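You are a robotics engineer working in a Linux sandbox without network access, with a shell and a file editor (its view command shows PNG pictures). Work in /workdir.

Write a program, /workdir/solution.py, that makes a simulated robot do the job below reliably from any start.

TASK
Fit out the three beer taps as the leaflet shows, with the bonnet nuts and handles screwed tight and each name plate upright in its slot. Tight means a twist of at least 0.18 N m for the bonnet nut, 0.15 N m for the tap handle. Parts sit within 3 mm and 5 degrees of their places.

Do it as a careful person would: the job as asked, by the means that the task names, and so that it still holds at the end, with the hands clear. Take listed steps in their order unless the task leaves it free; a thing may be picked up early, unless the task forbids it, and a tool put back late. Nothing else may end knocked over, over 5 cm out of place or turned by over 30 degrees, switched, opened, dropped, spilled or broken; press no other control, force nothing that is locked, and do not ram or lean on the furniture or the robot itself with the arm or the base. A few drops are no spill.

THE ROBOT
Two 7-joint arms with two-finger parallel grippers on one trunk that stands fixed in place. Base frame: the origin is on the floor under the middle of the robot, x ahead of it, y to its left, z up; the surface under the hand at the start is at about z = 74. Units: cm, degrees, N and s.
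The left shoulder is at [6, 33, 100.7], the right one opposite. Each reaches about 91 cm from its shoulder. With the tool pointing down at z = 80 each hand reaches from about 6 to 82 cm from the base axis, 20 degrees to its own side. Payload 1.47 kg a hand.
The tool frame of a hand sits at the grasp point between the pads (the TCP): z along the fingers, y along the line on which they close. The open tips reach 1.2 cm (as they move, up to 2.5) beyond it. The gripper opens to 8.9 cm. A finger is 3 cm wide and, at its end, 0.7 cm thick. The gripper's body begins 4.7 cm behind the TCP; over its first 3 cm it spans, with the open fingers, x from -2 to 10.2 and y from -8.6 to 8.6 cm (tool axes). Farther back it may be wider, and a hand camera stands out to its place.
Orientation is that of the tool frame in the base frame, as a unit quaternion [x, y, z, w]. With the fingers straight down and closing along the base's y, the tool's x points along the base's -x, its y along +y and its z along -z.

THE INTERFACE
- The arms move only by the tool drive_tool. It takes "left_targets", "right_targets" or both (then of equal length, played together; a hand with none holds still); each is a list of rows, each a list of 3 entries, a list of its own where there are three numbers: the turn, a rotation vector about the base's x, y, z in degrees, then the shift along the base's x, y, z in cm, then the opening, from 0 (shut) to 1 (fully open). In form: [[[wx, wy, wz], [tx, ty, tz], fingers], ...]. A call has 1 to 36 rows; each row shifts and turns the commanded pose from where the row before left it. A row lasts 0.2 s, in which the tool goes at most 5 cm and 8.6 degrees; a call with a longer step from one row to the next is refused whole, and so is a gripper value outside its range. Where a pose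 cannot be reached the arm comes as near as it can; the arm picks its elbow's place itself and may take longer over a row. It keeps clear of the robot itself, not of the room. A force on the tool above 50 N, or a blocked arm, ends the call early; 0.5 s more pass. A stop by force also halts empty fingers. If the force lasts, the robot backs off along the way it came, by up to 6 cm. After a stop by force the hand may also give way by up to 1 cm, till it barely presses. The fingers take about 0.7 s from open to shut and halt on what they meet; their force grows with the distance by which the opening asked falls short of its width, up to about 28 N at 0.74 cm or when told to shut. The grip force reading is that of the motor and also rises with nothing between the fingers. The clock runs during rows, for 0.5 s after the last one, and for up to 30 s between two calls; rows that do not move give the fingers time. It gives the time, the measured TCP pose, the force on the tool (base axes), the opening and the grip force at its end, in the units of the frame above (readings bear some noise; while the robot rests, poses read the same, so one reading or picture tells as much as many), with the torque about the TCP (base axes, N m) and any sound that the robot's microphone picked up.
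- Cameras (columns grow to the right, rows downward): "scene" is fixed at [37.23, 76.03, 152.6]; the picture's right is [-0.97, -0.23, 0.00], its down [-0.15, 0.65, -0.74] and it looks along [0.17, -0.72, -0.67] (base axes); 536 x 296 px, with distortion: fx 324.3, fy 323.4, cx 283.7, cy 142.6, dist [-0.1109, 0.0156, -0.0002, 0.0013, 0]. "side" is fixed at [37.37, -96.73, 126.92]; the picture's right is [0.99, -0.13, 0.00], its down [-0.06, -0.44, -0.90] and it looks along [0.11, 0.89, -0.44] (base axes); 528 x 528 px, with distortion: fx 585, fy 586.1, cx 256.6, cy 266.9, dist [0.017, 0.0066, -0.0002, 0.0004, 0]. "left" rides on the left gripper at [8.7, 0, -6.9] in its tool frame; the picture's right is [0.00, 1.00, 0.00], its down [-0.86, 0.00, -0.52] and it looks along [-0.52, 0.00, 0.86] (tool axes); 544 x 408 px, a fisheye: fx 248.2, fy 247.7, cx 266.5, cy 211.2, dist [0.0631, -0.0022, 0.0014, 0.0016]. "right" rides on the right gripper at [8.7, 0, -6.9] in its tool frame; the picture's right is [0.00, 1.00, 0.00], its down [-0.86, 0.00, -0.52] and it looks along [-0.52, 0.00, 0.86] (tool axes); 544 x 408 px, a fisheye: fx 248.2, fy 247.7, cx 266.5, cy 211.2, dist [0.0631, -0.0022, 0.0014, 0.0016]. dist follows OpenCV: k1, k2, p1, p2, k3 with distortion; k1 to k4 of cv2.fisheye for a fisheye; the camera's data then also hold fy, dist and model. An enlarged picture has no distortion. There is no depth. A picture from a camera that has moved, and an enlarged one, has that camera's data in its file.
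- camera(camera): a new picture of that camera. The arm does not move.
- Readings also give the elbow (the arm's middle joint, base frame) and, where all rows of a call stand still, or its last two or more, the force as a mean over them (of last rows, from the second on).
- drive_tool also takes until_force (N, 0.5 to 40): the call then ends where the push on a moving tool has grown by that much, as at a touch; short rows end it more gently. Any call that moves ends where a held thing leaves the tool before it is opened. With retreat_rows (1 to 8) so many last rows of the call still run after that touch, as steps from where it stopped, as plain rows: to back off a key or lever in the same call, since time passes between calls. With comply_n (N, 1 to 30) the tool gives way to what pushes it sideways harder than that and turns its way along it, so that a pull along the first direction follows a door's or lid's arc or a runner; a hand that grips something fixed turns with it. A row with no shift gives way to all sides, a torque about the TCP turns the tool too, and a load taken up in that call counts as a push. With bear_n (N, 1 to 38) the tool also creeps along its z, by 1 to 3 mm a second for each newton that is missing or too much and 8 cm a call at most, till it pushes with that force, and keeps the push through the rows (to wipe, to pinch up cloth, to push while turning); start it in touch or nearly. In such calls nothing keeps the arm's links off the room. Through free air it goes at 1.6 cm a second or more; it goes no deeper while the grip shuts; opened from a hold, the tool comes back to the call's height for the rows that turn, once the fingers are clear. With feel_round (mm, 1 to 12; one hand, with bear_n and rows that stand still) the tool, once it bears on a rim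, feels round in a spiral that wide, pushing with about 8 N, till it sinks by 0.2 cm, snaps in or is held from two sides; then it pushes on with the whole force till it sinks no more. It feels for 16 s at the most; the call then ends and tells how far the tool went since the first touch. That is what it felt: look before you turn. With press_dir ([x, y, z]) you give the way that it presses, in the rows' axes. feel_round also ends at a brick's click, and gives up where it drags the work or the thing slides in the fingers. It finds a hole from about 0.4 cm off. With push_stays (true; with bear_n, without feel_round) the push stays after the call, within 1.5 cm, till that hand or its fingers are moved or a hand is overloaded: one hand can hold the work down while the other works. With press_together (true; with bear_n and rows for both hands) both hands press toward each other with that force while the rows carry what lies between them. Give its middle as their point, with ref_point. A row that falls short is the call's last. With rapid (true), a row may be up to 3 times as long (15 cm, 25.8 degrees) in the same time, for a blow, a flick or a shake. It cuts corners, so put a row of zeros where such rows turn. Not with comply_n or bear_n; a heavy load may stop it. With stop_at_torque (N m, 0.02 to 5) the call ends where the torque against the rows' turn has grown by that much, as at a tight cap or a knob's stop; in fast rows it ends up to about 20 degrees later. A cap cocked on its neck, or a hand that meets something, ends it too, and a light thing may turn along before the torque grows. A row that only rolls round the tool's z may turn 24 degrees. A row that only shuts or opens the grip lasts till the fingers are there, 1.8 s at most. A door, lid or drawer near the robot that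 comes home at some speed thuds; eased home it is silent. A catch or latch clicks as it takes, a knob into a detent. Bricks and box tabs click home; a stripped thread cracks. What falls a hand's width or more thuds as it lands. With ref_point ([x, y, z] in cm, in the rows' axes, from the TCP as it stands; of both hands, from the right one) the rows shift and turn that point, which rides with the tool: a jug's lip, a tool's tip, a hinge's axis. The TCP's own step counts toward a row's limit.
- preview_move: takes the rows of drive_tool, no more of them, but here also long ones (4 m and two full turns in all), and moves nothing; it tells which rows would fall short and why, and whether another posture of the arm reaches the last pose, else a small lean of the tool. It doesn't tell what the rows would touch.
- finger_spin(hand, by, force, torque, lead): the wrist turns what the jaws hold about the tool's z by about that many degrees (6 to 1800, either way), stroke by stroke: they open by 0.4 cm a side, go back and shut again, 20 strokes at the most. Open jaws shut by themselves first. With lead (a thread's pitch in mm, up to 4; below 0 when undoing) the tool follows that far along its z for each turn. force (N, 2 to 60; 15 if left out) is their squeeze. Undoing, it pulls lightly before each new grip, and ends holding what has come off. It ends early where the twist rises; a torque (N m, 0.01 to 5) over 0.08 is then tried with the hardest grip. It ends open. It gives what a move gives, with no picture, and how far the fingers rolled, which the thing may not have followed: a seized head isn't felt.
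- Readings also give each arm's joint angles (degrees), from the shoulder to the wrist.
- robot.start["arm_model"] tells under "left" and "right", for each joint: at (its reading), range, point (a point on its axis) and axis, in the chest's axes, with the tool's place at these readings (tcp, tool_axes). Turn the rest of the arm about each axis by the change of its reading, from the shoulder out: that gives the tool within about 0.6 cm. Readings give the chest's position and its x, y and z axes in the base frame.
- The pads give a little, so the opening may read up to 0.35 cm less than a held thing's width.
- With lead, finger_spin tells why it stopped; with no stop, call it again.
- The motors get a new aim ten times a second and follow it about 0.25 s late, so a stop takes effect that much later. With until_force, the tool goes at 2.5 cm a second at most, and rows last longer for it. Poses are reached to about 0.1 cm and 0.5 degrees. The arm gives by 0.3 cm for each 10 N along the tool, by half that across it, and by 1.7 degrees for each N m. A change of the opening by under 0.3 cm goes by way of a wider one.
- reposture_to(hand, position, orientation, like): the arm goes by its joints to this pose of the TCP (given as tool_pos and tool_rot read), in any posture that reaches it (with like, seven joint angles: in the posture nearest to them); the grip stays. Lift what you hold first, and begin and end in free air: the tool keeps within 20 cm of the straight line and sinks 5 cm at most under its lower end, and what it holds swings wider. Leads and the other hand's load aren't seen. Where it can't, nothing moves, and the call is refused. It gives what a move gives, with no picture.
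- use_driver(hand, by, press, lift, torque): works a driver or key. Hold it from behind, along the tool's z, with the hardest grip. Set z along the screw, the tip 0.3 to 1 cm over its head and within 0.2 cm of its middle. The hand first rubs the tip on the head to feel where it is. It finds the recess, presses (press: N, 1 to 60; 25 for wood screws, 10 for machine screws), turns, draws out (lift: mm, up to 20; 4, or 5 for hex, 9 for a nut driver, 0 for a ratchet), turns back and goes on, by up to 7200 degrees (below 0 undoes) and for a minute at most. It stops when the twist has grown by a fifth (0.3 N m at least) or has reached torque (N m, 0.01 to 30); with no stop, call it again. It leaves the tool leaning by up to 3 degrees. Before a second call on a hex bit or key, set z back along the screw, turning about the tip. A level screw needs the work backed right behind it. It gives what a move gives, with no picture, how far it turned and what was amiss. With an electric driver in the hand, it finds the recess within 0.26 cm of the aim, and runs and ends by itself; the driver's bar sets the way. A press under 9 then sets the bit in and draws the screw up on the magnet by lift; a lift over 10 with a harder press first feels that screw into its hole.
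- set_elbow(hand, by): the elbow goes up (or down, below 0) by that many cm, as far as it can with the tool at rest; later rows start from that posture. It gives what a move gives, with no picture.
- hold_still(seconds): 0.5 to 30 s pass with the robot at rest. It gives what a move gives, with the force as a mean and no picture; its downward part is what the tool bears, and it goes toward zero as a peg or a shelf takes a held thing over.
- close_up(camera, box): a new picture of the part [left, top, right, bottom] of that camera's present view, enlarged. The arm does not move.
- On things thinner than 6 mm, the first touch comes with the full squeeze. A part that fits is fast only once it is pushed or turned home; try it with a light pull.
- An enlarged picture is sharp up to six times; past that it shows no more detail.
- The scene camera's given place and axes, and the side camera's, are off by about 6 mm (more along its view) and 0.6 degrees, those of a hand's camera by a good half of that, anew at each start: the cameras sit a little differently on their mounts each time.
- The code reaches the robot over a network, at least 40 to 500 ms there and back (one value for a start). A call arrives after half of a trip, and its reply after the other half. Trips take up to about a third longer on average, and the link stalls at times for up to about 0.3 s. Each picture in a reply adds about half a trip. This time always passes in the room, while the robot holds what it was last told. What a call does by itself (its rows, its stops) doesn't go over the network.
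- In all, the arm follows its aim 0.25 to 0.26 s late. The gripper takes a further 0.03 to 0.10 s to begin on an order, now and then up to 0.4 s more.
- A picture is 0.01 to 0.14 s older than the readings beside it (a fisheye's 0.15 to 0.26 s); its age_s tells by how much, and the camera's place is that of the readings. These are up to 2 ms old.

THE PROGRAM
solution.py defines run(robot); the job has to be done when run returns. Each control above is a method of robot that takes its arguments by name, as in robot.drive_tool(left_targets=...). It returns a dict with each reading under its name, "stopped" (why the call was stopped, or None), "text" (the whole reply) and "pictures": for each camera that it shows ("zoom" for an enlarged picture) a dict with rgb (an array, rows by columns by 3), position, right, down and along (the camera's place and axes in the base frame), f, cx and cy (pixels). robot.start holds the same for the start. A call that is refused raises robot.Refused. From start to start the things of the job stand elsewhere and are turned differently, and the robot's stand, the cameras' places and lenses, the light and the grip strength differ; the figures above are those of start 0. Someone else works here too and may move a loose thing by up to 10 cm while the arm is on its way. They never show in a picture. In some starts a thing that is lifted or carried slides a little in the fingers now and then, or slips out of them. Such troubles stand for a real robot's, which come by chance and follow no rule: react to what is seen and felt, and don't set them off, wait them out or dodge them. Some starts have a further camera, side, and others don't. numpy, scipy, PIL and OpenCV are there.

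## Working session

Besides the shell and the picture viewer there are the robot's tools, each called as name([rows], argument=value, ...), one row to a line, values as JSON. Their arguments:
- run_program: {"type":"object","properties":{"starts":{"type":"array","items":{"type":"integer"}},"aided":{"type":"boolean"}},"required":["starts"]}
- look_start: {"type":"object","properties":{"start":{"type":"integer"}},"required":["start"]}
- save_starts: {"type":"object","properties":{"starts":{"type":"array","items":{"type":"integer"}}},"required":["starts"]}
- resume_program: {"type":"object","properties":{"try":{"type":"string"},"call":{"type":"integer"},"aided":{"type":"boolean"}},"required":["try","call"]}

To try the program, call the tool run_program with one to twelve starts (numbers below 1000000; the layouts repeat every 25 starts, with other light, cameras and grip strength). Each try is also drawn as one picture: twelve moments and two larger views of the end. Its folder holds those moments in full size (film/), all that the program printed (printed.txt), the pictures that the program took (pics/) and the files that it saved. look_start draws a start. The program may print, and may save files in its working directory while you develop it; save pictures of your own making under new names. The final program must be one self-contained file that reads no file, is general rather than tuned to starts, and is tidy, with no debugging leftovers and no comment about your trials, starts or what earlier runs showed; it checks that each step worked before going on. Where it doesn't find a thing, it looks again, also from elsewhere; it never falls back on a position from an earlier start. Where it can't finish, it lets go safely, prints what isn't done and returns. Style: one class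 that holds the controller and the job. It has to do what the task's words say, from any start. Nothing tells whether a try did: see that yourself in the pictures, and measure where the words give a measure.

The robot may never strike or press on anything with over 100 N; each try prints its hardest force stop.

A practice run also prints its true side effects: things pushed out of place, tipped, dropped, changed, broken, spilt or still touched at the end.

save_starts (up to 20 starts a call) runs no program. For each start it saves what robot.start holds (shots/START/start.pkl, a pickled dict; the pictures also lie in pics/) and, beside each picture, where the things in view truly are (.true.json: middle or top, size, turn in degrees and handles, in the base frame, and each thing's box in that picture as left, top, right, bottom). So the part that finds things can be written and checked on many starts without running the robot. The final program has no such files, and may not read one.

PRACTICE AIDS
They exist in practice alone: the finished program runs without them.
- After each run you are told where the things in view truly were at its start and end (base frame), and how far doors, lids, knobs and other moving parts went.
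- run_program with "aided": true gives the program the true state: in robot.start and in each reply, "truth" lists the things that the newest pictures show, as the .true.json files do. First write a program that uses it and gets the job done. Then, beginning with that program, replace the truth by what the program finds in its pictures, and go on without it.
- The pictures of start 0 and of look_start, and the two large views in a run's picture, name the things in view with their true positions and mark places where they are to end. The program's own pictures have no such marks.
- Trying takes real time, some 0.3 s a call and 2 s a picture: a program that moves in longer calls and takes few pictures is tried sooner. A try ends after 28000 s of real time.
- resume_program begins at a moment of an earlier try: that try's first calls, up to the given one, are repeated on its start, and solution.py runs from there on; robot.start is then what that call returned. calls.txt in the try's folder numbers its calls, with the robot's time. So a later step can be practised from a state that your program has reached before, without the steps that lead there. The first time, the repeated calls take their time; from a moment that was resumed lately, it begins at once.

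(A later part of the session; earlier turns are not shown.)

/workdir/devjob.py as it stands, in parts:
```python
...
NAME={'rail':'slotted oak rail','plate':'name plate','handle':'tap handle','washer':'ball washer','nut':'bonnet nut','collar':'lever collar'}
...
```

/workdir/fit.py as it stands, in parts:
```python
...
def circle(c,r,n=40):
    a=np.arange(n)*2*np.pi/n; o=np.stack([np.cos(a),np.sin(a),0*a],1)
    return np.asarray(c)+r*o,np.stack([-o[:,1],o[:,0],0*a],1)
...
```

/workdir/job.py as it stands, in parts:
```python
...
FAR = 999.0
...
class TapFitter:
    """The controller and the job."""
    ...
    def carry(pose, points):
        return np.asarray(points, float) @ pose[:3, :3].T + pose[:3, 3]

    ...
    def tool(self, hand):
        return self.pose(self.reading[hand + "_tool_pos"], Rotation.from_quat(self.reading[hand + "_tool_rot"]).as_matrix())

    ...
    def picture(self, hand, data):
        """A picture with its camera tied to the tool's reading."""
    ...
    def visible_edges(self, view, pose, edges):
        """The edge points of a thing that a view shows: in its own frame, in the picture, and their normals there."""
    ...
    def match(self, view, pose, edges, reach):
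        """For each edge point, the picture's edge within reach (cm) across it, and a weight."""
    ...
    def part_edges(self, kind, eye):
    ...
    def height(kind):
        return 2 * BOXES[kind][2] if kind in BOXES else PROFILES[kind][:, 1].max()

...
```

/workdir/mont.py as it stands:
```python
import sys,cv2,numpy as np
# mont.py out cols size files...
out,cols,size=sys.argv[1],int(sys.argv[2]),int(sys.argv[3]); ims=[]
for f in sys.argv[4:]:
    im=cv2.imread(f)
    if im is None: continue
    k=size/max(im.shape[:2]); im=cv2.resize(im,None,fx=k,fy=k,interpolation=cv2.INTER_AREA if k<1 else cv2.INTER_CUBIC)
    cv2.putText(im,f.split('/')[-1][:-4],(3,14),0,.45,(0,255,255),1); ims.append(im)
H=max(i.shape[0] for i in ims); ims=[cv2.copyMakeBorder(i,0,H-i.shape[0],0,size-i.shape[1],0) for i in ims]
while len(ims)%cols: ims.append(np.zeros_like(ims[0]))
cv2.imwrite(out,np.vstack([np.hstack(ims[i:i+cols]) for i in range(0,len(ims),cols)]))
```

```bash
cd /workdir && awk '/fit_part handle red/,/#473 t/' runs/024_start10/log.txt | cut -c1-300; echo; awk '/fit_part handle blue/,/SETBACK/' runs/024_start24/log.txt | cut -c1-300; python mont.py pics/m.png 4 330 runs/024_start10/ov/04{50,52,59,67}*.jpg runs/024_start24/ov/04{73,82,89}*.jpg
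```

```text
#447 t1033.6 ===== fit_part handle red
   #448 t1037.6 cpu0.2 drive_ r rows14 {} rel[-40.41 -47.72  32.11] z[ 0. -0. -1.] op2.92 F[0.0, 0.5, 0.4] M[-0.02, -0.01, 0.0] j[ -8 -29 -19 127 -10  81 -84]  []
   #449 t1041.4 cpu0.0 drive_ l rows15 {} rel[-21.22   8.98   9.33] z[ 0.  0. -1.] op3.95 F[-0.3, -0.3, -0.2] M[0.03, 0.02, -0.01] j[ 32  24  -1 108   0  48 -30]  []
#450 t1041.4 seen handle  0.94 moved [-0.06  0.45 -0.3 ] [ 3.17  1.76 -0.12] true [ 0.15 -0.14  0.26]
   #451 t1043.5 cpu0.4 drive_ l rows3 {} rel[-21.45   9.44   9.74] z[ 0.  0. -1.] op3.95 F[0.4, 0.4, 1.0] M[0.01, 0.0, -0.02] j[ 31  23  -1 109   0  48 -31]  []
#452 t1043.5 seen handle  0.94 moved [-0.   -0.    0.04] [ 0.16  0.09 -0.02] true [ 0.15 -0.13  0.24]
   #453 t1045.9 cpu0.2 drive_ l rows6 {'until_force': 6} rel[-21.54   9.78   7.27] z[-0.   -0.01 -1.  ] op3.9 F[-0.7, 1.0, 0.2] M[0.01, -0.03, 0.01] j[ 33  25  -3 110   2  44 -33]  []
   #454 t1048.5 cpu0.0 drive_ l rows9 {'until_force': 6} rel[-21.4    9.42   3.35] z[ 0.  0. -1.] op3.94 F[-0.3, -0.2, 0.0] M[0.01, -0.01, -0.02] j[ 33  30  -3 110   2  40 -32]  []
   #455 t1049.6 cpu0.0 drive_ l rows2 {'until_force': 6} rel[-21.35   9.55   2.69] z[ 0.  0. -1.] op3.91 F[-1.2, 0.8, -0.6] M[-0.03, -0.05, 0.03] j[ 33  31  -3 110   2  39 -32]  []
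   #456 t1050.7 cpu0.0 drive_ l rows1 {} rel[-21.37   9.55   2.66] z[ 0.  0. -1.] op2.73 F[-0.2, -0.4, -0.8] M[0.03, 0.02, 0.0] j[ 33  31  -3 110   2  39 -32]  []
   #457 t1053.0 cpu0.0 drive_ l rows4 {'until_force': 12} rel[-21.41   9.61   6.72] z[ 0.  0. -1.] op2.73 F[-0.1, 0.7, -0.3] M[0.0, -0.03, -0.01] j[ 33  26  -3 110   2  44 -32]  []
   #458 t1058.2 cpu0.2 drive_ l rows21 {} rel[-8.53 11.33 22.22] z[ 0.5  -0.86 -0.04] op2.73 F[0.4, 0.1, -1.1] M[-0.01, 0.02, -0.01] j[   7   25    2  116  120   64 -147]  []
#459 t1058.2 seen handle held 0.87 moved [-0.04  0.06  0.03] [-0.76 -0.6  -0.01] true [-0.04  0.08  0.18]
   #460 t1059.5 cpu0.1 drive_ l rows1 {'until_force': 6} rel[-8.63 11.39 22.2 ] z[ 0.5  -0.87 -0.03] op2.73 F[-0.1, -0.6, -0.8] M[0.0, -0.06, 0.0] j[   6   25    2  116  120   65 -148]  []
   #461 t1061.6 cpu0.0 drive_ l rows9 {'until_force': 4} rel[-8.76 11.44 20.97] z[ 0.5  -0.87 -0.04] op2.73 F[-0.1, -0.1, -0.2] M[-0.01, -0.02, 0.0] j[   8   26    0  116  121   66 -149] stopped in row 7 (left hand): the force on the tool changed by as much as was asked; the commanded pose now lies 
   #462 t1078.9 cpu0.0 drive_ l rows4 {'bear_n': 4, 'feel_round': 3, 'press_dir': [0, 0, -1]} rel[-8.83 11.12 20.95] z[ 0.48 -0.87 -0.04] op2.73 F[-0.3, 1.1, 4.0] M[0.03, 0.0, 0.04] j[   8   26    0  116  120   66 -149]  ['the left tool went since the first touch: [-0.06, -0.32, 0.0]']
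   #463 t1095.8 cpu0.0 drive_ l rows4 {'bear_n': 4, 'feel_round': 3, 'press_dir': [0, 0, -1]} rel[-8.96 10.69 20.95] z[ 0.48 -0.87 -0.04] op2.73 F[0.6, 0.5, 1.1] M[0.0, -0.06, -0.01] j[   8   26    1  116  120   66 -148]  ['the left tool went since the first touch: [-0.12, -0.41, -0.02]']
   #464 t1103.9 cpu0.0 drive_ l rows4 {'bear_n': 4, 'feel_round': 3, 'press_dir': [0, 0, -1]} rel[-9.19 10.36 19.01] z[ 0.5  -0.87 -0.05] op2.73 F[0.2, 0.1, -0.8] M[-0.02, -0.03, -0.03] j[   8   28    2  116  122   66 -150] stopped in row 4 (left hand): it sank and bears again, or is held from two s
#464 t1103.9 put handle [-0.5  -1.05 -0.86]
   #465 t1105.0 cpu0.0 drive_ l rows1 {} rel[-9.2  10.36 19.01] z[ 0.5  -0.87 -0.04] op3.94 F[0.2, -0.8, -0.8] M[0.02, 0.02, 0.01] j[   8   28    2  116  122   66 -150]  []
   #466 t1106.6 cpu0.0 drive_ l rows4 {} rel[-11.61  14.71  19.12] z[ 0.5  -0.87 -0.05] op3.88 F[0.1, -0.8, -1.0] M[0.02, 0.0, 0.0] j[   5   24   -1  123  118   70 -150]  []
#467 t1106.6 seen handle  0.32 moved [ 0.01  0.05 -0.02] [ 1.19  1.25 -0.  ] true [ -7.62  -3.34 -15.23]
   #468 t1111.7 cpu0.4 drive_ l rows18 {} rel[-7.87  9.9  24.49] z[ 0. -0. -1.] op3.88 F[0.2, -0.1, -0.4] M[0.0, 0.03, -0.01] j[ 29  44 -10  50   7  86 -39]  []
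   #469 t1114.2 cpu0.0 drive_ l rows9 {} rel[-8.02  9.93 24.28] z[ 0.01  0.   -1.  ] op3.88 F[0.0, -0.8, -0.7] M[0.03, 0.0, 0.0] j[ 43  48 -40  51  28  88 152]  []
   #470 t1116.8 cpu0.0 drive_ l rows9 {'until_force': 6} rel[-7.92 10.08 20.36] z[-0. -0. -1.] op3.88 F[-0.7, -0.6, -0.4] M[-0.01, -0.01, -0.01] j[ 44  48 -39  58  29  82 151]  []
   #471 t1117.7 cpu0.0 drive_ l rows1 {'until_force': 6} rel[-7.81 10.03 20.38] z[-0. -0. -1.] op3.88 F[-0.2, 0.2, -0.3] M[0.03, 0.01, 0.0] j[ 44  49 -39  58  29  82 151]  []
   #472 t1118.6 cpu0.0 drive_ l rows1 {'until_force': 6} rel[-7.74 10.14 20.25] z[ 0.  0. -1.] op3.88 F[-0.5, 0.0, -0.8] M[0.0, 0.0, 0.01] j[ 44  49 -40  58  28  82 151]  []
   #473 t1120.0 cpu0.0 drive_ l rows1 {} rel[-7.87 10.15 20.04] z[ 0.  0. -1.] op2.37 F[-0.2, 0.2, 0.5] M[-0.02, 0.02, 0.01] j[ 45  48 -40  59  28  81 151]  []

#471 t1064.0 ===== fit_part handle blue
   #472 t1069.7 cpu1.3 drive_ l rows17 {} rel[-18.61  34.8   15.31] z[ 0.13 -0.22 -0.97] op3.95 F[0.3, 0.1, 0.5] M[-0.02, -0.03, 0.01] j[ 23  -1 -31 133  19  44  98]  []
#473 t1069.7 seen handle  0.96 moved [ 0.24 -0.04  0.01] [0.08 0.03 0.  ] true [-0.09  0.04 -0.06]
   #474 t1072.0 cpu0.1 drive_ l rows6 {'until_force': 6} rel[-17.7   33.82  12.58] z[ 0.13 -0.22 -0.97] op3.95 F[0.0, -0.1, 0.4] M[0.0, -0.01, -0.04] j[ 23   4 -30 133  24  40  95]  []
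   #475 t1074.4 cpu0.0 drive_ l rows8 {'until_force': 6} rel[-17.43  33.03   8.89] z[ 0.13 -0.22 -0.97] op3.95 F[0.8, 0.2, -0.1] M[0.01, 0.02, 0.0] j[ 23   9 -28 134  32  36  90]  []
   #476 t1075.3 cpu0.0 drive_ l rows1 {'until_force': 6} rel[-17.26  33.07   8.61] z[ 0.14 -0.22 -0.97] op3.95 F[-0.1, -0.6, -0.4] M[0.01, -0.02, 0.02] j[ 26  10 -32 134  34  35  88]  []
   #477 t1076.2 cpu0.0 drive_ l rows1 {'until_force': 6} rel[-17.21  32.94   8.37] z[ 0.13 -0.22 -0.97] op3.95 F[1.2, -0.2, -1.1] M[-0.01, 0.03, 0.01] j[ 26  11 -32 133  34  36  88]  []
   #478 t1077.1 cpu0.0 drive_ l rows1 {'until_force': 6} rel[-17.25  33.06   8.49] z[ 0.13 -0.22 -0.97] op3.95 F[-0.7, 0.1, 0.5] M[-0.03, -0.03, -0.01] j[ 26  11 -32 133  34  36  88]  []
   #479 t1078.4 cpu0.0 drive_ l rows1 {} rel[-17.25  33.06   8.49] z[ 0.13 -0.23 -0.96] op2.7 F[1.2, 0.0, 0.0] M[-0.03, 0.05, 0.02] j[ 26  11 -32 133  34  36  88]  []
   #480 t1080.7 cpu0.0 drive_ l rows4 {'until_force': 12} rel[-17.24  33.18  12.37] z[ 0.13 -0.23 -0.96] op2.7 F[-0.3, 0.2, -0.6] M[0.02, 0.0, 0.02] j[ 27   5 -33 132  26  40  94]  []
   #481 t1085.9 cpu0.2 drive_ l rows21 {} rel[-8.08 -9.99 22.4 ] z[ 0.13 -0.22 -0.97] op2.7 F[0.9, 0.4, -1.6] M[-0.01, -0.01, -0.04] j[ 45  37 -14  71  17  60 147]  []
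#482 t1085.9 seen handle held 0.58 moved [ 1.32 -2.45 -0.31] [-13.36  -7.11  -0.1 ] true [-0.86  1.21  0.5 ]
   #483 t1088.8 cpu0.7 drive_ l rows6 {'until_force': 6} rel[-8.21 -9.55 23.13] z[ 0.01 -0.01 -1.  ] op2.7 F[1.1, 0.4, -0.5] M[0.02, 0.0, 0.0] j[ 40  60 -14  25  12  95 154]  []
   #484 t1090.9 cpu0.0 drive_ l rows1 {'until_force': 6} rel[-8.32 -9.48 23.2 ] z[ 0.01  0.   -1.  ] op2.7 F[0.0, 1.3, 0.0] M[0.01, -0.02, 0.04] j[ 39  61 -12  22  10  96 155]  []
   #485 t1091.8 cpu0.0 drive_ l rows1 {'until_force': 6} rel[-8.32 -9.5  23.23] z[ 0.01  0.   -1.  ] op2.7 F[-0.1, 0.5, -0.4] M[0.02, 0.02, 0.03] j[ 39  61 -12  22  10  96 155]  []
   #486 t1094.6 cpu0.0 drive_ l rows9 {'until_force': 4} rel[-8.12 -9.67 20.65] z[ 0.01  0.01 -1.  ] op2.7 F[0.2, -0.6, -0.7] M[0.02, 0.01, 0.0] j[ 42  57 -14  34  11  89 154]  []
#486 t1094.6 put handle [ 0.02 -0.09 -0.28]
   #487 t1095.8 cpu0.0 drive_ l rows1 {} rel[-8.09 -9.64 20.64] z[ 0.01  0.01 -1.  ] op3.88 F[0.7, -0.2, -0.7] M[0.01, 0.0, -0.03] j[ 42  57 -14  34  11  89 154]  ['heard: thud']
   #488 t1096.8 cpu0.0 drive_ l rows4 {} rel[-8.17 -9.62 22.15] z[ 0.01  0.01 -1.  ] op3.88 F[-0.8, -0.1, -0.3] M[-0.03, 0.0, 0.0] j[ 40  61 -13  25  11  94 154]  ['left hand out of reach, approached as far as the arm can: row 2 (row 2: the arm is stretched; short by 1.1 cm and 0.0 degrees)']
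#489 t1096.8 seen handle  0.14 moved [ 0.09 -0.11  0.14] [-0.38 -0.68  0.  ] true [ 0.03 10.07 -0.79]
#489 t1096.8 SETBACK no free way for the left arm
```

View /workdir/pics/m.png

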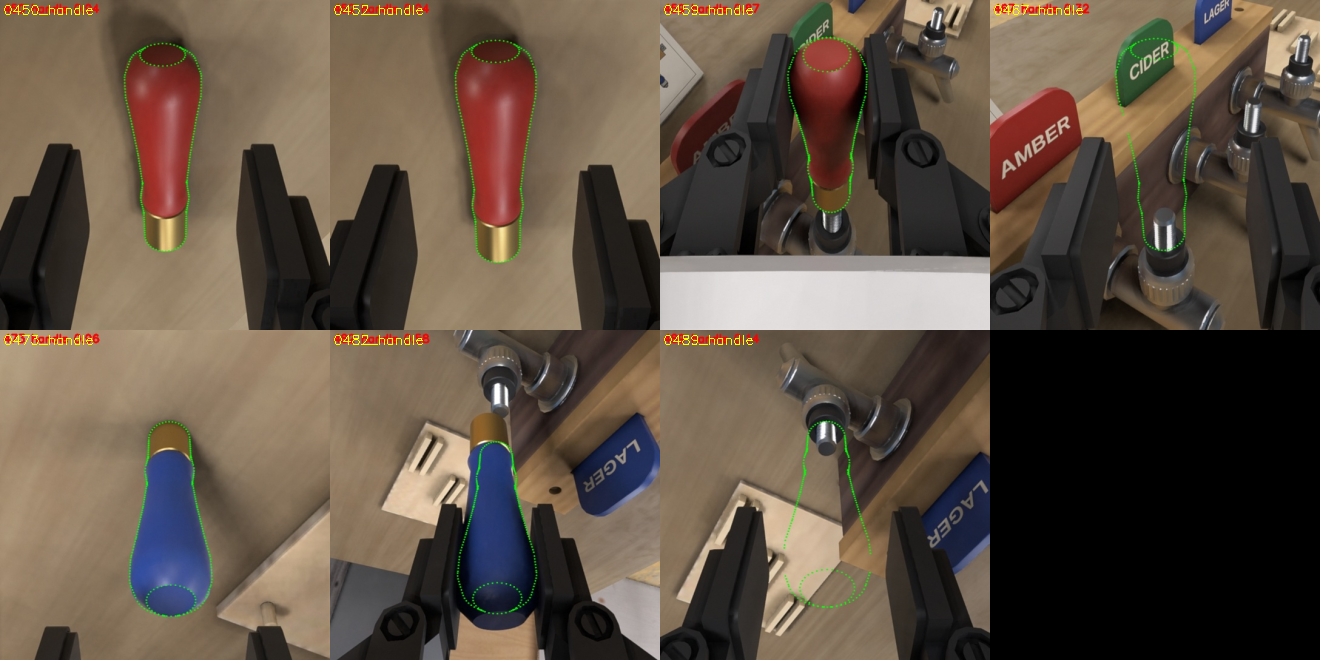

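```bash
cd /workdir && grep -h "bear_n': [37], 'press" -B3 -A1 runs/024_start{5,19,14,18}/log.txt | cut -c1-250 | sed 's/drive_ //; s/cpu0.0 //; s/stopped in row \([0-9]*\).*/STOP \1/'; echo; grep -h -B4 -A3 "SETBACK" runs/024_start{18,5}/log.txt | cut -c1-420
```

```text
   #101 t261.8 l rows1 {'until_force': 6} rel[-5.31  4.27  3.38] z[ 0.78  0.   -0.62] op0.0 F[-0.6, -0.2, 0.1] M[-0.01, 0.01, 0.01] j[  31   32    0  116 -120   28   54]  []
   #102 t264.1 l rows8 {'until_force': 2.5} rel[-5.22  4.18  2.71] z[ 0.79 -0.   -0.62] op0.0 F[-0.2, 0.6, 0.1] M[0.02, 0.01, -0.03] j[  31   33    1  116 -122   30   56] STOP 8
#102 t264.1 touch [ 0.04 -0.11 -0.11] [-12.56   3.36   0.  ]
   #103 t271.5 l rows33 {'bear_n': 3, 'press_dir': [0, 0, -1], 'until_force': 12} rel[-17.83   7.55   2.04] z[ 0.79  0.   -0.62] op0.0 F[0.3, 0.3, 0.8] M[-0.03, -0.05, 0.0] j[  35   20    5  141 -125   40   68]  []
   #104 t272.7 l rows3 {'until_force': 12} rel[-17.8    7.54   3.32] z[ 0.79  0.   -0.62] op0.0 F[-0.2, 1.2, 0.3] M[-0.02, 0.03, 0.0] j[  35   17    5  141 -124   39   66]  []
--
   #126 t319.8 l rows1 {'until_force': 6} rel[-6.94  3.2   3.89] z[ 0.57 -0.34 -0.75] op0.0 F[-1.0, 0.5, -0.1] M[0.03, -0.01, 0.05] j[ 32  34  -6 131 -10 -26 114]  []
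   #127 t322.1 l rows8 {'until_force': 2.5} rel[-6.86  3.08  3.04] z[ 0.58 -0.33 -0.74] op0.0 F[-0.6, -0.3, 0.6] M[-0.02, -0.03, 0.0] j[ 35  36  -8 130 -10 -28 115] STOP 8
#127 t322.1 touch [ 0.06 -0.06 -0.22] [-10.63   2.85   0.  ]
   #128 t328.3 l rows28 {'bear_n': 3, 'press_dir': [0, 0, -1], 'until_force': 12} rel[-17.55   5.87   3.08] z[ 0.58 -0.33 -0.74] op0.0 F[0.3, -0.6, 3.4] M[0.02, -0.08, -0.02] j[ 43  28 -10 152   0 -41 111]  []
   #129 t329.5 l rows3 {'until_force': 12} rel[-17.57   5.94   4.15] z[ 0.58 -0.33 -0.74] op0.0 F[0.3, 0.0, -0.4] M[0.02, -0.02, -0.02] j[ 43  25 -10 152   0 -39 110]  []
--
   #144 t369.0 r rows1 {'until_force': 6} rel[-7.37 -6.6   3.89] z[ 0.58 -0.33 -0.74] op0.0 F[-0.1, 0.6, 0.3] M[0.0, 0.0, 0.02] j[ 59  35 -24 113 -56  31  14]  []
   #145 t371.2 r rows8 {'until_force': 2.5} rel[-7.42 -6.58  3.04] z[ 0.58 -0.33 -0.74] op0.0 F[-0.3, -0.8, 0.7] M[0.02, 0.0, 0.0] j[ 59  36 -24 113 -57  31  15] STOP 8
#145 t371.2 touch [-0.02  0.05 -0.23] [-10.14   2.72   0.  ]
   #146 t377.2 r rows27 {'bear_n': 3, 'press_dir': [0, 0, -1], 'until_force': 12} rel[-17.79  -3.91   3.06] z[ 0.58 -0.33 -0.74] op0.0 F[-0.3, -0.3, 1.1] M[0.03, 0.0, -0.02] j[ 69  28 -22 124 -59  37  26]  []
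   #147 t378.4 r rows3 {'until_force': 12} rel[-17.69  -3.82   4.24] z[ 0.58 -0.33 -0.74] op0.0 F[-0.5, 0.1, -0.1] M[-0.01, -0.01, -0.03] j[ 69  26 -22 124 -58  38  24]  []
--
   #48 t126.6 l rows1 {'until_force': 6} rel[ 5.3  -4.21  4.11] z[-0.05 -0.2  -0.98] op0.0 F[0.7, -0.2, -0.2] M[0.0, 0.0, 0.0] j[13 53  2 69 12 58  8]  []
   #49 t128.8 l rows8 {'until_force': 2.5} rel[ 5.33 -4.24  3.54] z[-0.05 -0.2  -0.98] op0.0 F[0.0, 1.1, 0.6] M[-0.01, 0.02, 0.03] j[13 54  2 69 12 58  8] STOP 7
#49 t128.8 touch [-0.   -0.04  0.  ] [4.83 1.29 0.  ]
   #50 t132.1 l rows13 {'bear_n': 3, 'press_dir': [0, 0, -1], 'until_force': 12} rel[10.07 -2.93  2.57] z[-0.05 -0.2  -0.98] op0.0 F[-1.0, -0.8, 0.0] M[0.0, -0.01, 0.0] j[12 69  2 43 11 69  9]  []
   #51 t133.4 l rows3 {'until_force': 12} rel[10.05 -2.91  3.81] z[-0.05 -0.2  -0.98] op0.0 F[-0.3, 1.1, -0.8] M[0.0, -0.03, -0.02] j[12 68  2 43 11 70  9]  []
--
   #101 t239.4 l rows1 {'until_force': 6} rel[-8.4  3.   3.6] z[ 0.57 -0.33 -0.75] op0.0 F[0.1, 0.4, 0.2] M[-0.01, -0.01, 0.01] j[ 52  26 -35 131 130  23 -40]  []
   #102 t241.7 l rows8 {'until_force': 2.5} rel[-8.4   3.18  2.93] z[ 0.58 -0.34 -0.74] op0.0 F[-0.1, 0.3, 0.9] M[0.0, 0.0, -0.01] j[ 52  27 -35 131 133  25 -43] STOP 8
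#102 t241.7 touch [ 0.01  0.1  -0.11] [-8.69  2.33  0.  ]
   #103 t247.0 l rows23 {'bear_n': 3, 'press_dir': [0, 0, -1], 'until_force': 12} rel[-17.11   5.41   2.11] z[ 0.59 -0.34 -0.74] op0.0 F[2.1, -0.6, 3.3] M[-0.07, -0.09, 0.03] j[ 57  16 -40 147 144  28 -59]  []
   #104 t248.3 l rows3 {'until_force': 12} rel[-17.19   5.43   3.16] z[ 0.59 -0.34 -0.74] op0.0 F[-1.4, 0.5, -0.8] M[-0.03, -0.02, 0.0] j[ 57  14 -41 147 143  26 -59]  []
--
   #83 t229.0 l rows1 {'until_force': 6} rel[-11.3    3.09   3.73] z[ 0.79  0.   -0.61] op0.0 F[-0.6, 0.3, -0.4] M[0.0, -0.01, -0.03] j[  26   24   -9  128 -150   25 -118]  []
   #84 t231.6 l rows8 {'until_force': 2.5} rel[-11.25   3.1    2.82] z[ 0.79 -0.01 -0.61] op0.0 F[-0.4, 0.3, 0.9] M[0.0, 0.01, 0.01] j[  26   25   -8  128 -152   26 -116] STOP 8
#84 t231.6 touch [ 0.05 -0.02 -0.26] [-7. -0.  0.]
   #85 t236.0 l rows18 {'bear_n': 3, 'press_dir': [0, 0, -1], 'until_force': 12} rel[-18.36   3.07   2.85] z[ 0.79 -0.01 -0.61] op0.0 F[0.7, 0.6, 2.3] M[-0.03, -0.05, -0.01] j[  29   17   -7  142 -150   33 -116]  []
   #86 t237.3 l rows3 {'until_force': 12} rel[-18.35   3.11   3.97] z[ 0.79 -0.   -0.62] op0.0 F[-0.3, 0.5, 0.1] M[0.0, -0.01, 0.01] j[  29   15   -8  143 -149   31 -117]  []
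--
   #47 t127.6 l rows1 {'until_force': 6} rel[ 5.72 16.78  4.47] z[-0.   -0.67 -0.74] op0.0 F[0.6, 1.1, -0.3] M[0.0, 0.02, 0.0] j[  -6   70   33   54   14   56 -107]  []
   #48 t129.8 l rows8 {'until_force': 2.5} rel[ 5.75 16.78  3.91] z[ 0.   -0.66 -0.75] op0.0 F[0.0, -1.0, 0.8] M[-0.02, -0.03, 0.01] j[  -6   71   32   54   13   55 -107] STOP 7
#48 t129.8 touch [-0.   -0.03  0.03] [1.29 4.83 0.  ]
   #49 t133.1 l rows13 {'bear_n': 3, 'press_dir': [0, 0, -1], 'until_force': 12} rel[ 7.04 21.61  3.85] z[ 0.   -0.66 -0.75] op0.0 F[-0.9, -1.5, 3.6] M[-0.02, -0.03, 0.01] j[  -8   73   32   48   13   60 -110]  []
   #50 t134.5 l rows3 {'until_force': 12} rel[ 7.08 21.63  4.83] z[ 0.   -0.66 -0.75] op0.0 F[-0.6, 0.6, -1.2] M[0.0, 0.0, -0.02] j[  -8   72   32   48   13   61 -109]  []

   #421 t1060.3 cpu0.0 drive_ l rows1 {} rel[-28.75  41.09   2.74] z[-0.  0. -1.] op1.81 F[0.3, -1.0, 0.5] M[0.03, -0.01, 0.04] j[-22   3  23 154  -3  24 154]  []
   #422 t1062.6 cpu0.0 drive_ l rows4 {'until_force': 12} rel[-28.78  41.06   6.8 ] z[ 0.  0. -1.] op1.81 F[0.1, -0.4, 0.1] M[-0.01, 0.01, -0.02] j[-21  -6  23 153   4  32 148]  []
   #423 t1072.8 cpu2.3 drive_ l rows36 {} rel[-12.63  17.32  19.73] z[-0.01  0.   -1.  ] op1.81 F[0.2, -0.5, 0.0] M[-0.02, -0.03, 0.03] j[  2  22  29  95 -12  66 -68]  []
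   #424 t1075.5 cpu0.0 drive_ l rows14 {} rel[-8.56 11.33 19.64] z[-0.01  0.   -1.  ] op0.0 F[0.4, 0.2, -0.7] M[-0.02, 0.0, -0.01] j[   4   39   37   74  -23   74 -126] stopped in row 10 (left hand): the held thing left the tool; the commanded pose is now the measured one ['heard: thud', 'stopped in row 10 (left hand): the held thing left the tool; the commanded pose is now the measured one']
#424 t1075.5 SETBACK the left arm did not arrive
   #425 t1077.0 cpu0.0 drive_ l rows4 {} rel[-8.5  11.26 24.7 ] z[-0.01 -0.   -1.  ] op0.0 F[-0.6, -0.5, 0.0] M[0.0, 0.04, 0.01] j[   6   38   37   66  -22   82 -127]  []
   #426 t1078.7 cpu0.0 drive_ l rows5 {} rel[-12.83  20.32  23.83] z[-0.1  -0.29 -0.95] op0.0 F[-0.2, -0.4, 0.7] M[0.02, -0.01, 0.02] j[ -23   22   46   97    3   68 -145]  []
   #428 t1081.2 cpu0.1 drive_ l rows6 {} rel[-13.47   6.11  24.47] z[-0.08  0.04 -1.  ] op0.0 F[0.1, 0.2, -0.4] M[0.01, 0.0, 0.01] j[  14   40   37   62  -21   89 -110]  []
--
   #490 t1212.4 cpu0.0 drive_ l rows1 {'until_force': 6} rel[-25.96  20.84   8.5 ] z[ 0.  0. -1.] op3.95 F[0.1, 0.0, -0.4] M[-0.01, 0.01, 0.0] j[-20   9  49 135 -11  39 128]  []
   #491 t1213.5 cpu0.0 drive_ l rows1 {} rel[-25.95  20.79   8.49] z[ 0. -0. -1.] op2.72 F[0.2, -0.2, 0.4] M[-0.04, -0.03, -0.01] j[-20  10  49 135 -11  39 128]  []
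   #492 t1215.9 cpu0.0 drive_ l rows4 {'until_force': 12} rel[-25.86  20.81  12.54] z[ 0. -0. -1.] op2.72 F[-0.1, -0.2, -1.1] M[0.01, 0.01, 0.0] j[-21   2  51 133  -2  45 121]  []
   #493 t1218.9 cpu0.1 drive_ l rows11 {} rel[-7.85  9.99 22.29] z[-0.01 -0.   -1.  ] op0.01 F[0.3, 0.1, 0.3] M[0.03, 0.01, -0.02] j[  4  44  44  65 -28  82 134] stopped in row 11 (left hand): the held thing left the tool; the commanded pose is now the measured one ['heard: thud', 'stopped in row 11 (left hand): the held thing left the tool; the commanded pose is now the measured one']
#493 t1218.9 SETBACK the left arm did not arrive
   #494 t1220.5 cpu0.0 drive_ l rows4 {} rel[-7.93  9.93 27.29] z[-0. -0. -1.] op0.01 F[0.1, -0.1, 0.7] M[0.0, 0.02, 0.0] j[  8  44  42  55 -28  90 132]  []
   #495 t1222.2 cpu0.0 drive_ l rows5 {} rel[-16.9   11.84  23.87] z[ 0.19  0.18 -0.97] op0.01 F[-0.3, -0.5, -0.3] M[0.02, 0.01, 0.02] j[  0  19  45  98 -31  70 154]  []
   #497 t1224.9 cpu0.0 drive_ l rows8 {} rel[-19.74  -2.15  21.42] z[ 0.39  0.49 -0.78] op0.01 F[-0.8, -0.5, -0.9] M[0.0, 0.0, -0.01] j[ 39  47  36  62 -58 100 136]  []
--
   #251 t556.3 cpu0.0 drive_ r rows1 {'until_force': 6} rel[-16.18 -21.72   2.8 ] z[ 0.    0.01 -1.  ] op3.84 F[0.5, 0.0, 0.0] M[0.03, -0.01, 0.0] j[ 44  18 -26 134  16  31   4]  []
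   #252 t557.5 cpu0.0 drive_ r rows1 {} rel[-16.11 -21.75   2.8 ] z[ 0.  0. -1.] op0.02 F[-0.8, -0.5, 0.6] M[0.0, 0.02, -0.01] j[ 44  18 -26 134  16  31   4]  []
   #253 t558.7 cpu0.0 drive_ r rows1 {} rel[-16.11 -21.74   2.8 ] z[ 0.  0. -1.] op3.83 F[-0.2, 0.7, -0.2] M[0.0, 0.0, -0.02] j[ 44  18 -26 134  16  31   4]  []
   #254 t560.1 cpu0.0 drive_ r rows4 {} rel[-16.17 -21.81   7.9 ] z[ 0.  0. -1.] op3.83 F[-0.3, 0.7, 0.1] M[-0.01, -0.01, 0.03] j[ 46  10 -30 134   8  38  10]  []
#254 t560.1 SETBACK the nut was not between the fingers
   #255 t563.0 cpu1.1 drive_ r rows6 {} rel[-16.21 -21.67   9.79] z[ 0.  0. -1.] op3.83 F[0.0, 0.1, 0.5] M[0.0, 0.0, 0.0] j[ 49   7 -32 133   6  41  42]  []
#256 t563.0 seen nut  0.08 moved [-1.38  0.98  0.  ] [0. 0. 0.] true [-3.73  0.56  0.  ]
   #257 t564.6 cpu0.2 drive_ r rows4 {} rel[-18.55 -19.85   9.67] z[ 0.   -0.13 -0.99] op3.83 F[-0.5, -1.4, 0.1] M[-0.01, 0.0, 0.02] j[ 53   6 -31 134  -6  44  45]  []
```

```bash
cd /workdir && python - <<'EOF'
import re,glob,numpy as np
from collections import defaultdict
D=defaultdict(list)
for f in sorted(glob.glob('runs/024_start*/log.txt')):
    L=open(f).read().split('\n'); lastput=-9
    for i,l in enumerate(L):
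        m=re.match(r'#(\d+) \S+ seen (\w+) (held)? ?([\d.]+) moved \[(.*?)\] \[(.*?)\] true (.*)',l)
        if re.match(r'#\d+ \S+ put ',l): lastput=i
        if m:
            t=np.array(m[7].strip('[]').split(),float) if m[7]!='None' else np.full(3,9.)
            ctx='held' if m[3] else 'confirm' if (i-lastput<=3 or 'spin' in L[i-2]) else 'rest'
            D[m[2],ctx].append((float(m[4]),np.linalg.norm(t[:2]),t[2],f[9:16],m[1],np.array(m[5].split(),float),np.array(m[6].split(),float)))
for k in sorted(D):
    a=D[k]; good=[x for x in a if x[1]<0.35]; bad=[x for x in a if x[1]>=0.35]
    s=np.sort([x[0] for x in good])
    print(k,len(good),'share low',s[:7],'med',np.median(s).round(2),'err',np.median([x[1] for x in good]).round(2),'maxmove',np.abs([x[5] for x in good]).max(0),np.abs([x[6] for x in good]).max(0))
    if bad: print('     bad',[(x[0],round(x[1],2),x[3],x[4]) for x in bad])
EOF
grep -h ' put ' runs/024_start{1,5,14,18,19,24,10}/log.txt | awk '{k=$4; $1=$2=$3=$4=""; gsub(/[\[\]]/,""); a[k]=a[k]" "$NF} END{for(k in a) print k,a[k]}'
```

```text
('collar', 'confirm') 24 share low [0.84 0.86 0.88 0.88 0.88 0.89 0.9 ] med 0.95 err 0.06 maxmove [0.17 0.17 0.26] [0.48 0.63 0.  ]
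('collar', 'held') 25 share low [0.9  0.91 0.92 0.94 0.95 0.96 0.96] med 0.97 err 0.14 maxmove [0.1  0.14 0.1 ] [2.06 1.98 0.01]
('collar', 'rest') 31 share low [0.9  0.94 0.96 0.96 0.98 0.98 0.99] med 1.0 err 0.09 maxmove [0.4  0.37 0.01] [0.01 0.01 0.  ]
     bad [(0.01, np.float64(24.85), 'start19', '55')]
('handle', 'confirm') 42 share low [0.88 0.89 0.91 0.92 0.92 0.92 0.92] med 0.94 err 0.09 maxmove [0.18 0.21 0.26] [0.57 0.61 0.  ]
     bad [(0.32, np.float64(8.32), 'start10', '467'), (0.14, np.float64(10.07), 'start24', '489')]
('handle', 'held') 29 share low [0.81 0.82 0.87 0.87 0.92 0.93 0.93] med 0.96 err 0.14 maxmove [0.13 0.21 0.33] [1.76 1.41 0.36]
     bad [(0.58, np.float64(1.48), 'start24', '482'), (0.51, np.float64(0.4), 'start5/', '566')]
('handle', 'rest') 44 share low [0.52 0.84 0.84 0.9  0.91 0.91 0.91] med 0.95 err 0.09 maxmove [0.99 0.5  0.65] [3.17 2.67 8.06]
     bad [(0.91, np.float64(0.4), 'start10', '98')]
('nut', 'confirm') 48 share low [0.81 0.82 0.82 0.83 0.84 0.84 0.84] med 0.87 err 0.05 maxmove [0.16 0.13 0.26] [0.44 0.69 0.  ]
('nut', 'held') 25 share low [0.89 0.89 0.89 0.89 0.9  0.9  0.9 ] med 0.92 err 0.06 maxmove [0.09 0.1  0.26] [0.47 0.52 0.02]
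('nut', 'rest') 30 share low [0.55 0.8  0.81 0.81 0.82 0.83 0.83] med 0.85 err 0.07 maxmove [0.41 0.23 0.04] [0.02 0.03 0.  ]
     bad [(0.08, np.float64(3.77), 'start5/', '256'), (0.05, np.float64(3.58), 'start5/', '259')]
('plate', 'confirm') 21 share low [0.58 0.94 0.94 0.94 0.94 0.95 0.96] med 0.96 err 0.09 maxmove [0.1  0.15 0.23] [0.51 1.03 0.23]
('plate', 'held') 41 share low [0.93 0.94 0.96 0.96 0.97 0.98 0.98] med 0.99 err 0.14 maxmove [0.87 0.09 0.43] [0.46 8.87 0.64]
('plate', 'rest') 43 share low [0.78 0.85 0.88 0.9  0.91 0.92 0.97] med 0.98 err 0.1 maxmove [0.42 0.56 0.04] [0.01 0.05 5.06]
     bad [(0.78, np.float64(0.43), 'start12', '178'), (0.27, np.float64(0.57), 'start12', '500'), (0.4, np.float64(0.57), 'start12', '511'), (0.25, np.float64(2.07), 'start12', '516'), (0.61, np.float64(0.39), 'start14', '142')]
('rail', 'confirm') 7 share low [0.58 0.64 0.68 0.73 0.9  0.91 0.94] med 0.73 err 0.07 maxmove [0.12 0.07 0.13] [0.34 0.98 0.28]
     bad [(0.58, np.float64(3.7), 'start12', '89')]
('rail', 'held') 7 share low [0.62 0.62 0.63 0.69 0.69 0.79 0.82] med 0.69 err 0.07 maxmove [0.08 0.03 0.13] [0.25 0.41 0.28]
     bad [(0.68, np.float64(2.53), 'start12', '82')]
('rail', 'rest') 17 share low [0.72 0.77 0.77 0.82 0.86 0.91 0.91] med 0.94 err 0.05 maxmove [0.31 0.27 0.17] [0.24 0.06 2.44]
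     bad [(0.56, np.float64(3.46), 'start12', '75')]
('washer', 'confirm') 24 share low [0.95 0.97 0.97 0.98 0.98 0.99 1.  ] med 1.0 err 0.06 maxmove [0.07 0.11 0.2 ] [0.53 0.69 0.  ]
('washer', 'held') 26 share low [0.88 0.89 0.91 0.92 0.92 0.92 0.92] med 0.96 err 0.21 maxmove [0.33 0.23 0.28] [1.88 2.41 0.03]
('washer', 'rest') 36 share low [0.96 0.98 0.99 0.99 0.99 0.99 1.  ] med 1.0 err 0.08 maxmove [0.47 0.25 0.01] [0.01 0.01 0.  ]
     bad [(0.0, np.float64(1.75), 'start12', '541'), (0.0, np.float64(1.89), 'start12', '546'), (0.0, np.float64(6.86), 'start19', '108'), (0.0, np.float64(1.93), 'start19', '203'), (0.0, np.float64(12.09), 'start5/', '108')]
nut  0.05 -0.05 0.07 0.03 0.06 0.1 -0.34 0.05 0.05 0.04 0.05 0.14 0.11 0.05 0.1 0.16 0.12 -0.06 0.03 0.12 0.05
washer  -0.2 -0.19 0.05 0. 0. -0.26 -0.15 0.02 -0. 0.02 -0.01 -0.03 0. -0.02 -0.02 -0. -0.06 -0.08 0.04 0.01 0.01
plate  -0.04 -0.06 -0.07 -0.11 -0.1 -0.13 0.02 0.06 0.07 0.02 0.04 0.03 -0.08 0.09 -0.01 0.09 0.05 0.08 -0.03 0.01 0. -0.05
rail  -0.16 -0.05 -0.07 -0.29 0.02 0.09 0.03
handle  -0.01 -0.1 -0.12 -0.04 0.02 -0.37 -0.05 -0.02 -0.02 -0.07 -0.01 -0.01 -0.05 -0.04 -0.02 0.03 -0.02 -0.28 -0.86 -0.01
collar  0.05 0.04 0.03 -0.02 -0.03 0.22 0.02 -0.08 -0.01 0.06 0.03 -0.06 0.03 0. 0.01 0.05 0.06 0.19 0.04 -0. -0.01
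```

```bash
cd /workdir && cat off.py; cat > replay.py <<'EOF'
# replay logged pictures with the calibration of the run
import glob,re
from devjob import *
import types
class R:
    class Refused(Exception): pass
def load(run):
    L=pickle.load(open(run+'/log.pkl','rb')); r=R(); r.start=L['start']; j=TapFitter(r)
    cks=sorted((int(re.findall(r'ck(\d+)',f)[0]),f) for f in glob.glob(run+'/ck*.pkl'))
    def at(n):
        f=[f for k,f in cks if k<=n][-1]; j.__dict__.update(pickle.load(open(f,'rb'))); j.hand_clouds={}
    j.at=at
    return j,L['log']
def view_of(j,e):
    j.reading=e['reading']; return j.picture(e['hand'],e['data'])
def true_centre(j,kind,pose,truth):
    c=j.carry(pose,Z*j.height(kind)/2); ts=[np.array(t['centre']) for t in truth if t.get('name')==NAME[kind] and 'centre' in t]
    return min(ts,key=lambda t:np.linalg.norm(t-c)) if ts else c+9
def draw(j,v,pose,edges,im=None,col=(0,255,0)):
    im=v.rgb[...,::-1].copy() if im is None else im
    for u in j.visible_edges(v,pose,edges)[1]: cv2.circle(im,tuple(int(x) for x in u*16),10,col,-1,cv2.LINE_AA,4)
    return im
EOF
cat > t21.py <<'EOF'
from replay import *
ims=[]
for run,n in (('runs/024_start24',482),('runs/024_start5',566)):
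    j,L=load(run); j.at(n); e=[e for e in L if e['n']==n][0]; v=view_of(j,e); v.depth[:]=FAR
    ed=lambda eye:j.part_edges('handle',eye)
    t=true_centre(j,'handle',e['old'],e['truth']); c=j.carry(e['old'],Z*4.75)
    print('true-prior in tool',(t-c)@v.tool[:3,:3],[x for x in e['truth'] if np.allclose(x.get('centre',0),t)])
    ims+= [v.rgb[...,::-1],draw(j,v,e['old'],ed),draw(j,v,e['pose'],ed)]
cv2.imwrite('pics/m.png',cv2.resize(np.vstack([np.hstack(ims[:3]),np.hstack(ims[3:])]),None,fx=.85,fy=.85))
EOF
python t21.py
```

```text
import pickle,glob,time,numpy as np
from job import *
np.set_printoptions(suppress=True,precision=2,linewidth=200)
class R: pass
def load(f):
    if isinstance(f,int): f=sorted(glob.glob(f'/workdir/runs/01[7-9]_start{f}/log.pkl')+glob.glob(f'/workdir/runs/020_start{f}/log.pkl'))[-1]
    D=pickle.load(open(f,'rb')); r=R(); r.start=D['start']; j=TapFitter(r); V={}
    for h in HANDS: V[h[0]+'s']=j.picture(h,j.lens[h])
    for e in D['log']:
        j.reading=e['reading']; t=e['tag']
        while t in V: t+='_'
        V[t]=j.picture(e['hand'],e['data']); V[t].reading=e['reading']
    return j,V,D
def draw(j,v,pose,edges,k=1,im=None,col=(0,255,0)):
    if im is None: im=cv2.resize(v.rgb[...,::-1],None,fx=k,fy=k,interpolation=cv2.INTER_CUBIC)
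    for u in j.visible_edges(v,pose,edges)[1]: cv2.circle(im,tuple(int(x) for x in ((u+.5)*k-.5)*16),12,col,-1,cv2.LINE_AA,4)
    return im
def mont(ims,n,f='pics/m.png'):
    H=max(i.shape[0] for i in ims); W=max(i.shape[1] for i in ims); ims=[cv2.copyMakeBorder(i,0,H-i.shape[0],0,W-i.shape[1],0) for i in ims]
    while len(ims)%n: ims.append(ims[0]*0)
    cv2.imwrite(f,np.vstack([np.hstack(ims[i:i+n]) for i in range(0,len(ims),n)]))
import json
TR=json.load(open('/workdir/truth.json'))
def nominal(s):
    g=min((t['centre'] for t in TR[str(s)] if t['name']=='name plate'),key=lambda c:c[0]); return np.array([*(np.array(g[:2])+[7.75,27]),74])
STARTS=[s for s in range(25) if s!=21]
def wide(j,V): return [j.develop(V[t]) for t in V if V[t].fisheye is not None]
def zooms(V): return [V[t] for t in V if V[t].fisheye is None and t!='leaf']
def prepared(s):
    j,V,D=load(s); j.block,j.mount_error,j.shift=pickle.load(open('/workdir/cal.pkl','rb'))[s]
    for v in V.values(): j.mounted(v)
    W=wide(j,V)+[j.develop(v) for v in zooms(V)]; j.fixtures={'taps':j.placed(j.block,j.tap_shapes())}; j.occlude(W,j.fixtures['taps']); j.find_furniture(W)
    return j,V,W
NAME={'rail':'slotted oak rail','plate':'name plate','handle':'tap handle','washer':'ball washer','nut':'bonnet nut','collar':'lever collar'}
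def centre(j,p): return j.carry(p.pose,Z*(BOXES[p.kind][2] if p.kind in BOXES else np.max(PROFILES[p.kind],0)[1]/2))
true-prior in tool [-0.07 -0.17 -0.01] [{'name': 'tap handle', 'centre': [61.5, -9.2, 92.7], 'size': [2.8, 2.8, 9.5], 'yaw': 0.0, 'tilt': 4, 'foot_top_z': [87.9, 97.6]}]
true-prior in tool [-0.1  -0.35  1.07] [{'name': 'tap handle', 'centre': [56.1, -8.9, 91.4], 'size': [2.8, 2.8, 9.5], 'yaw': 134.0, 'tilt': 8, 'foot_top_z': [86.4, 96.4]}]
```

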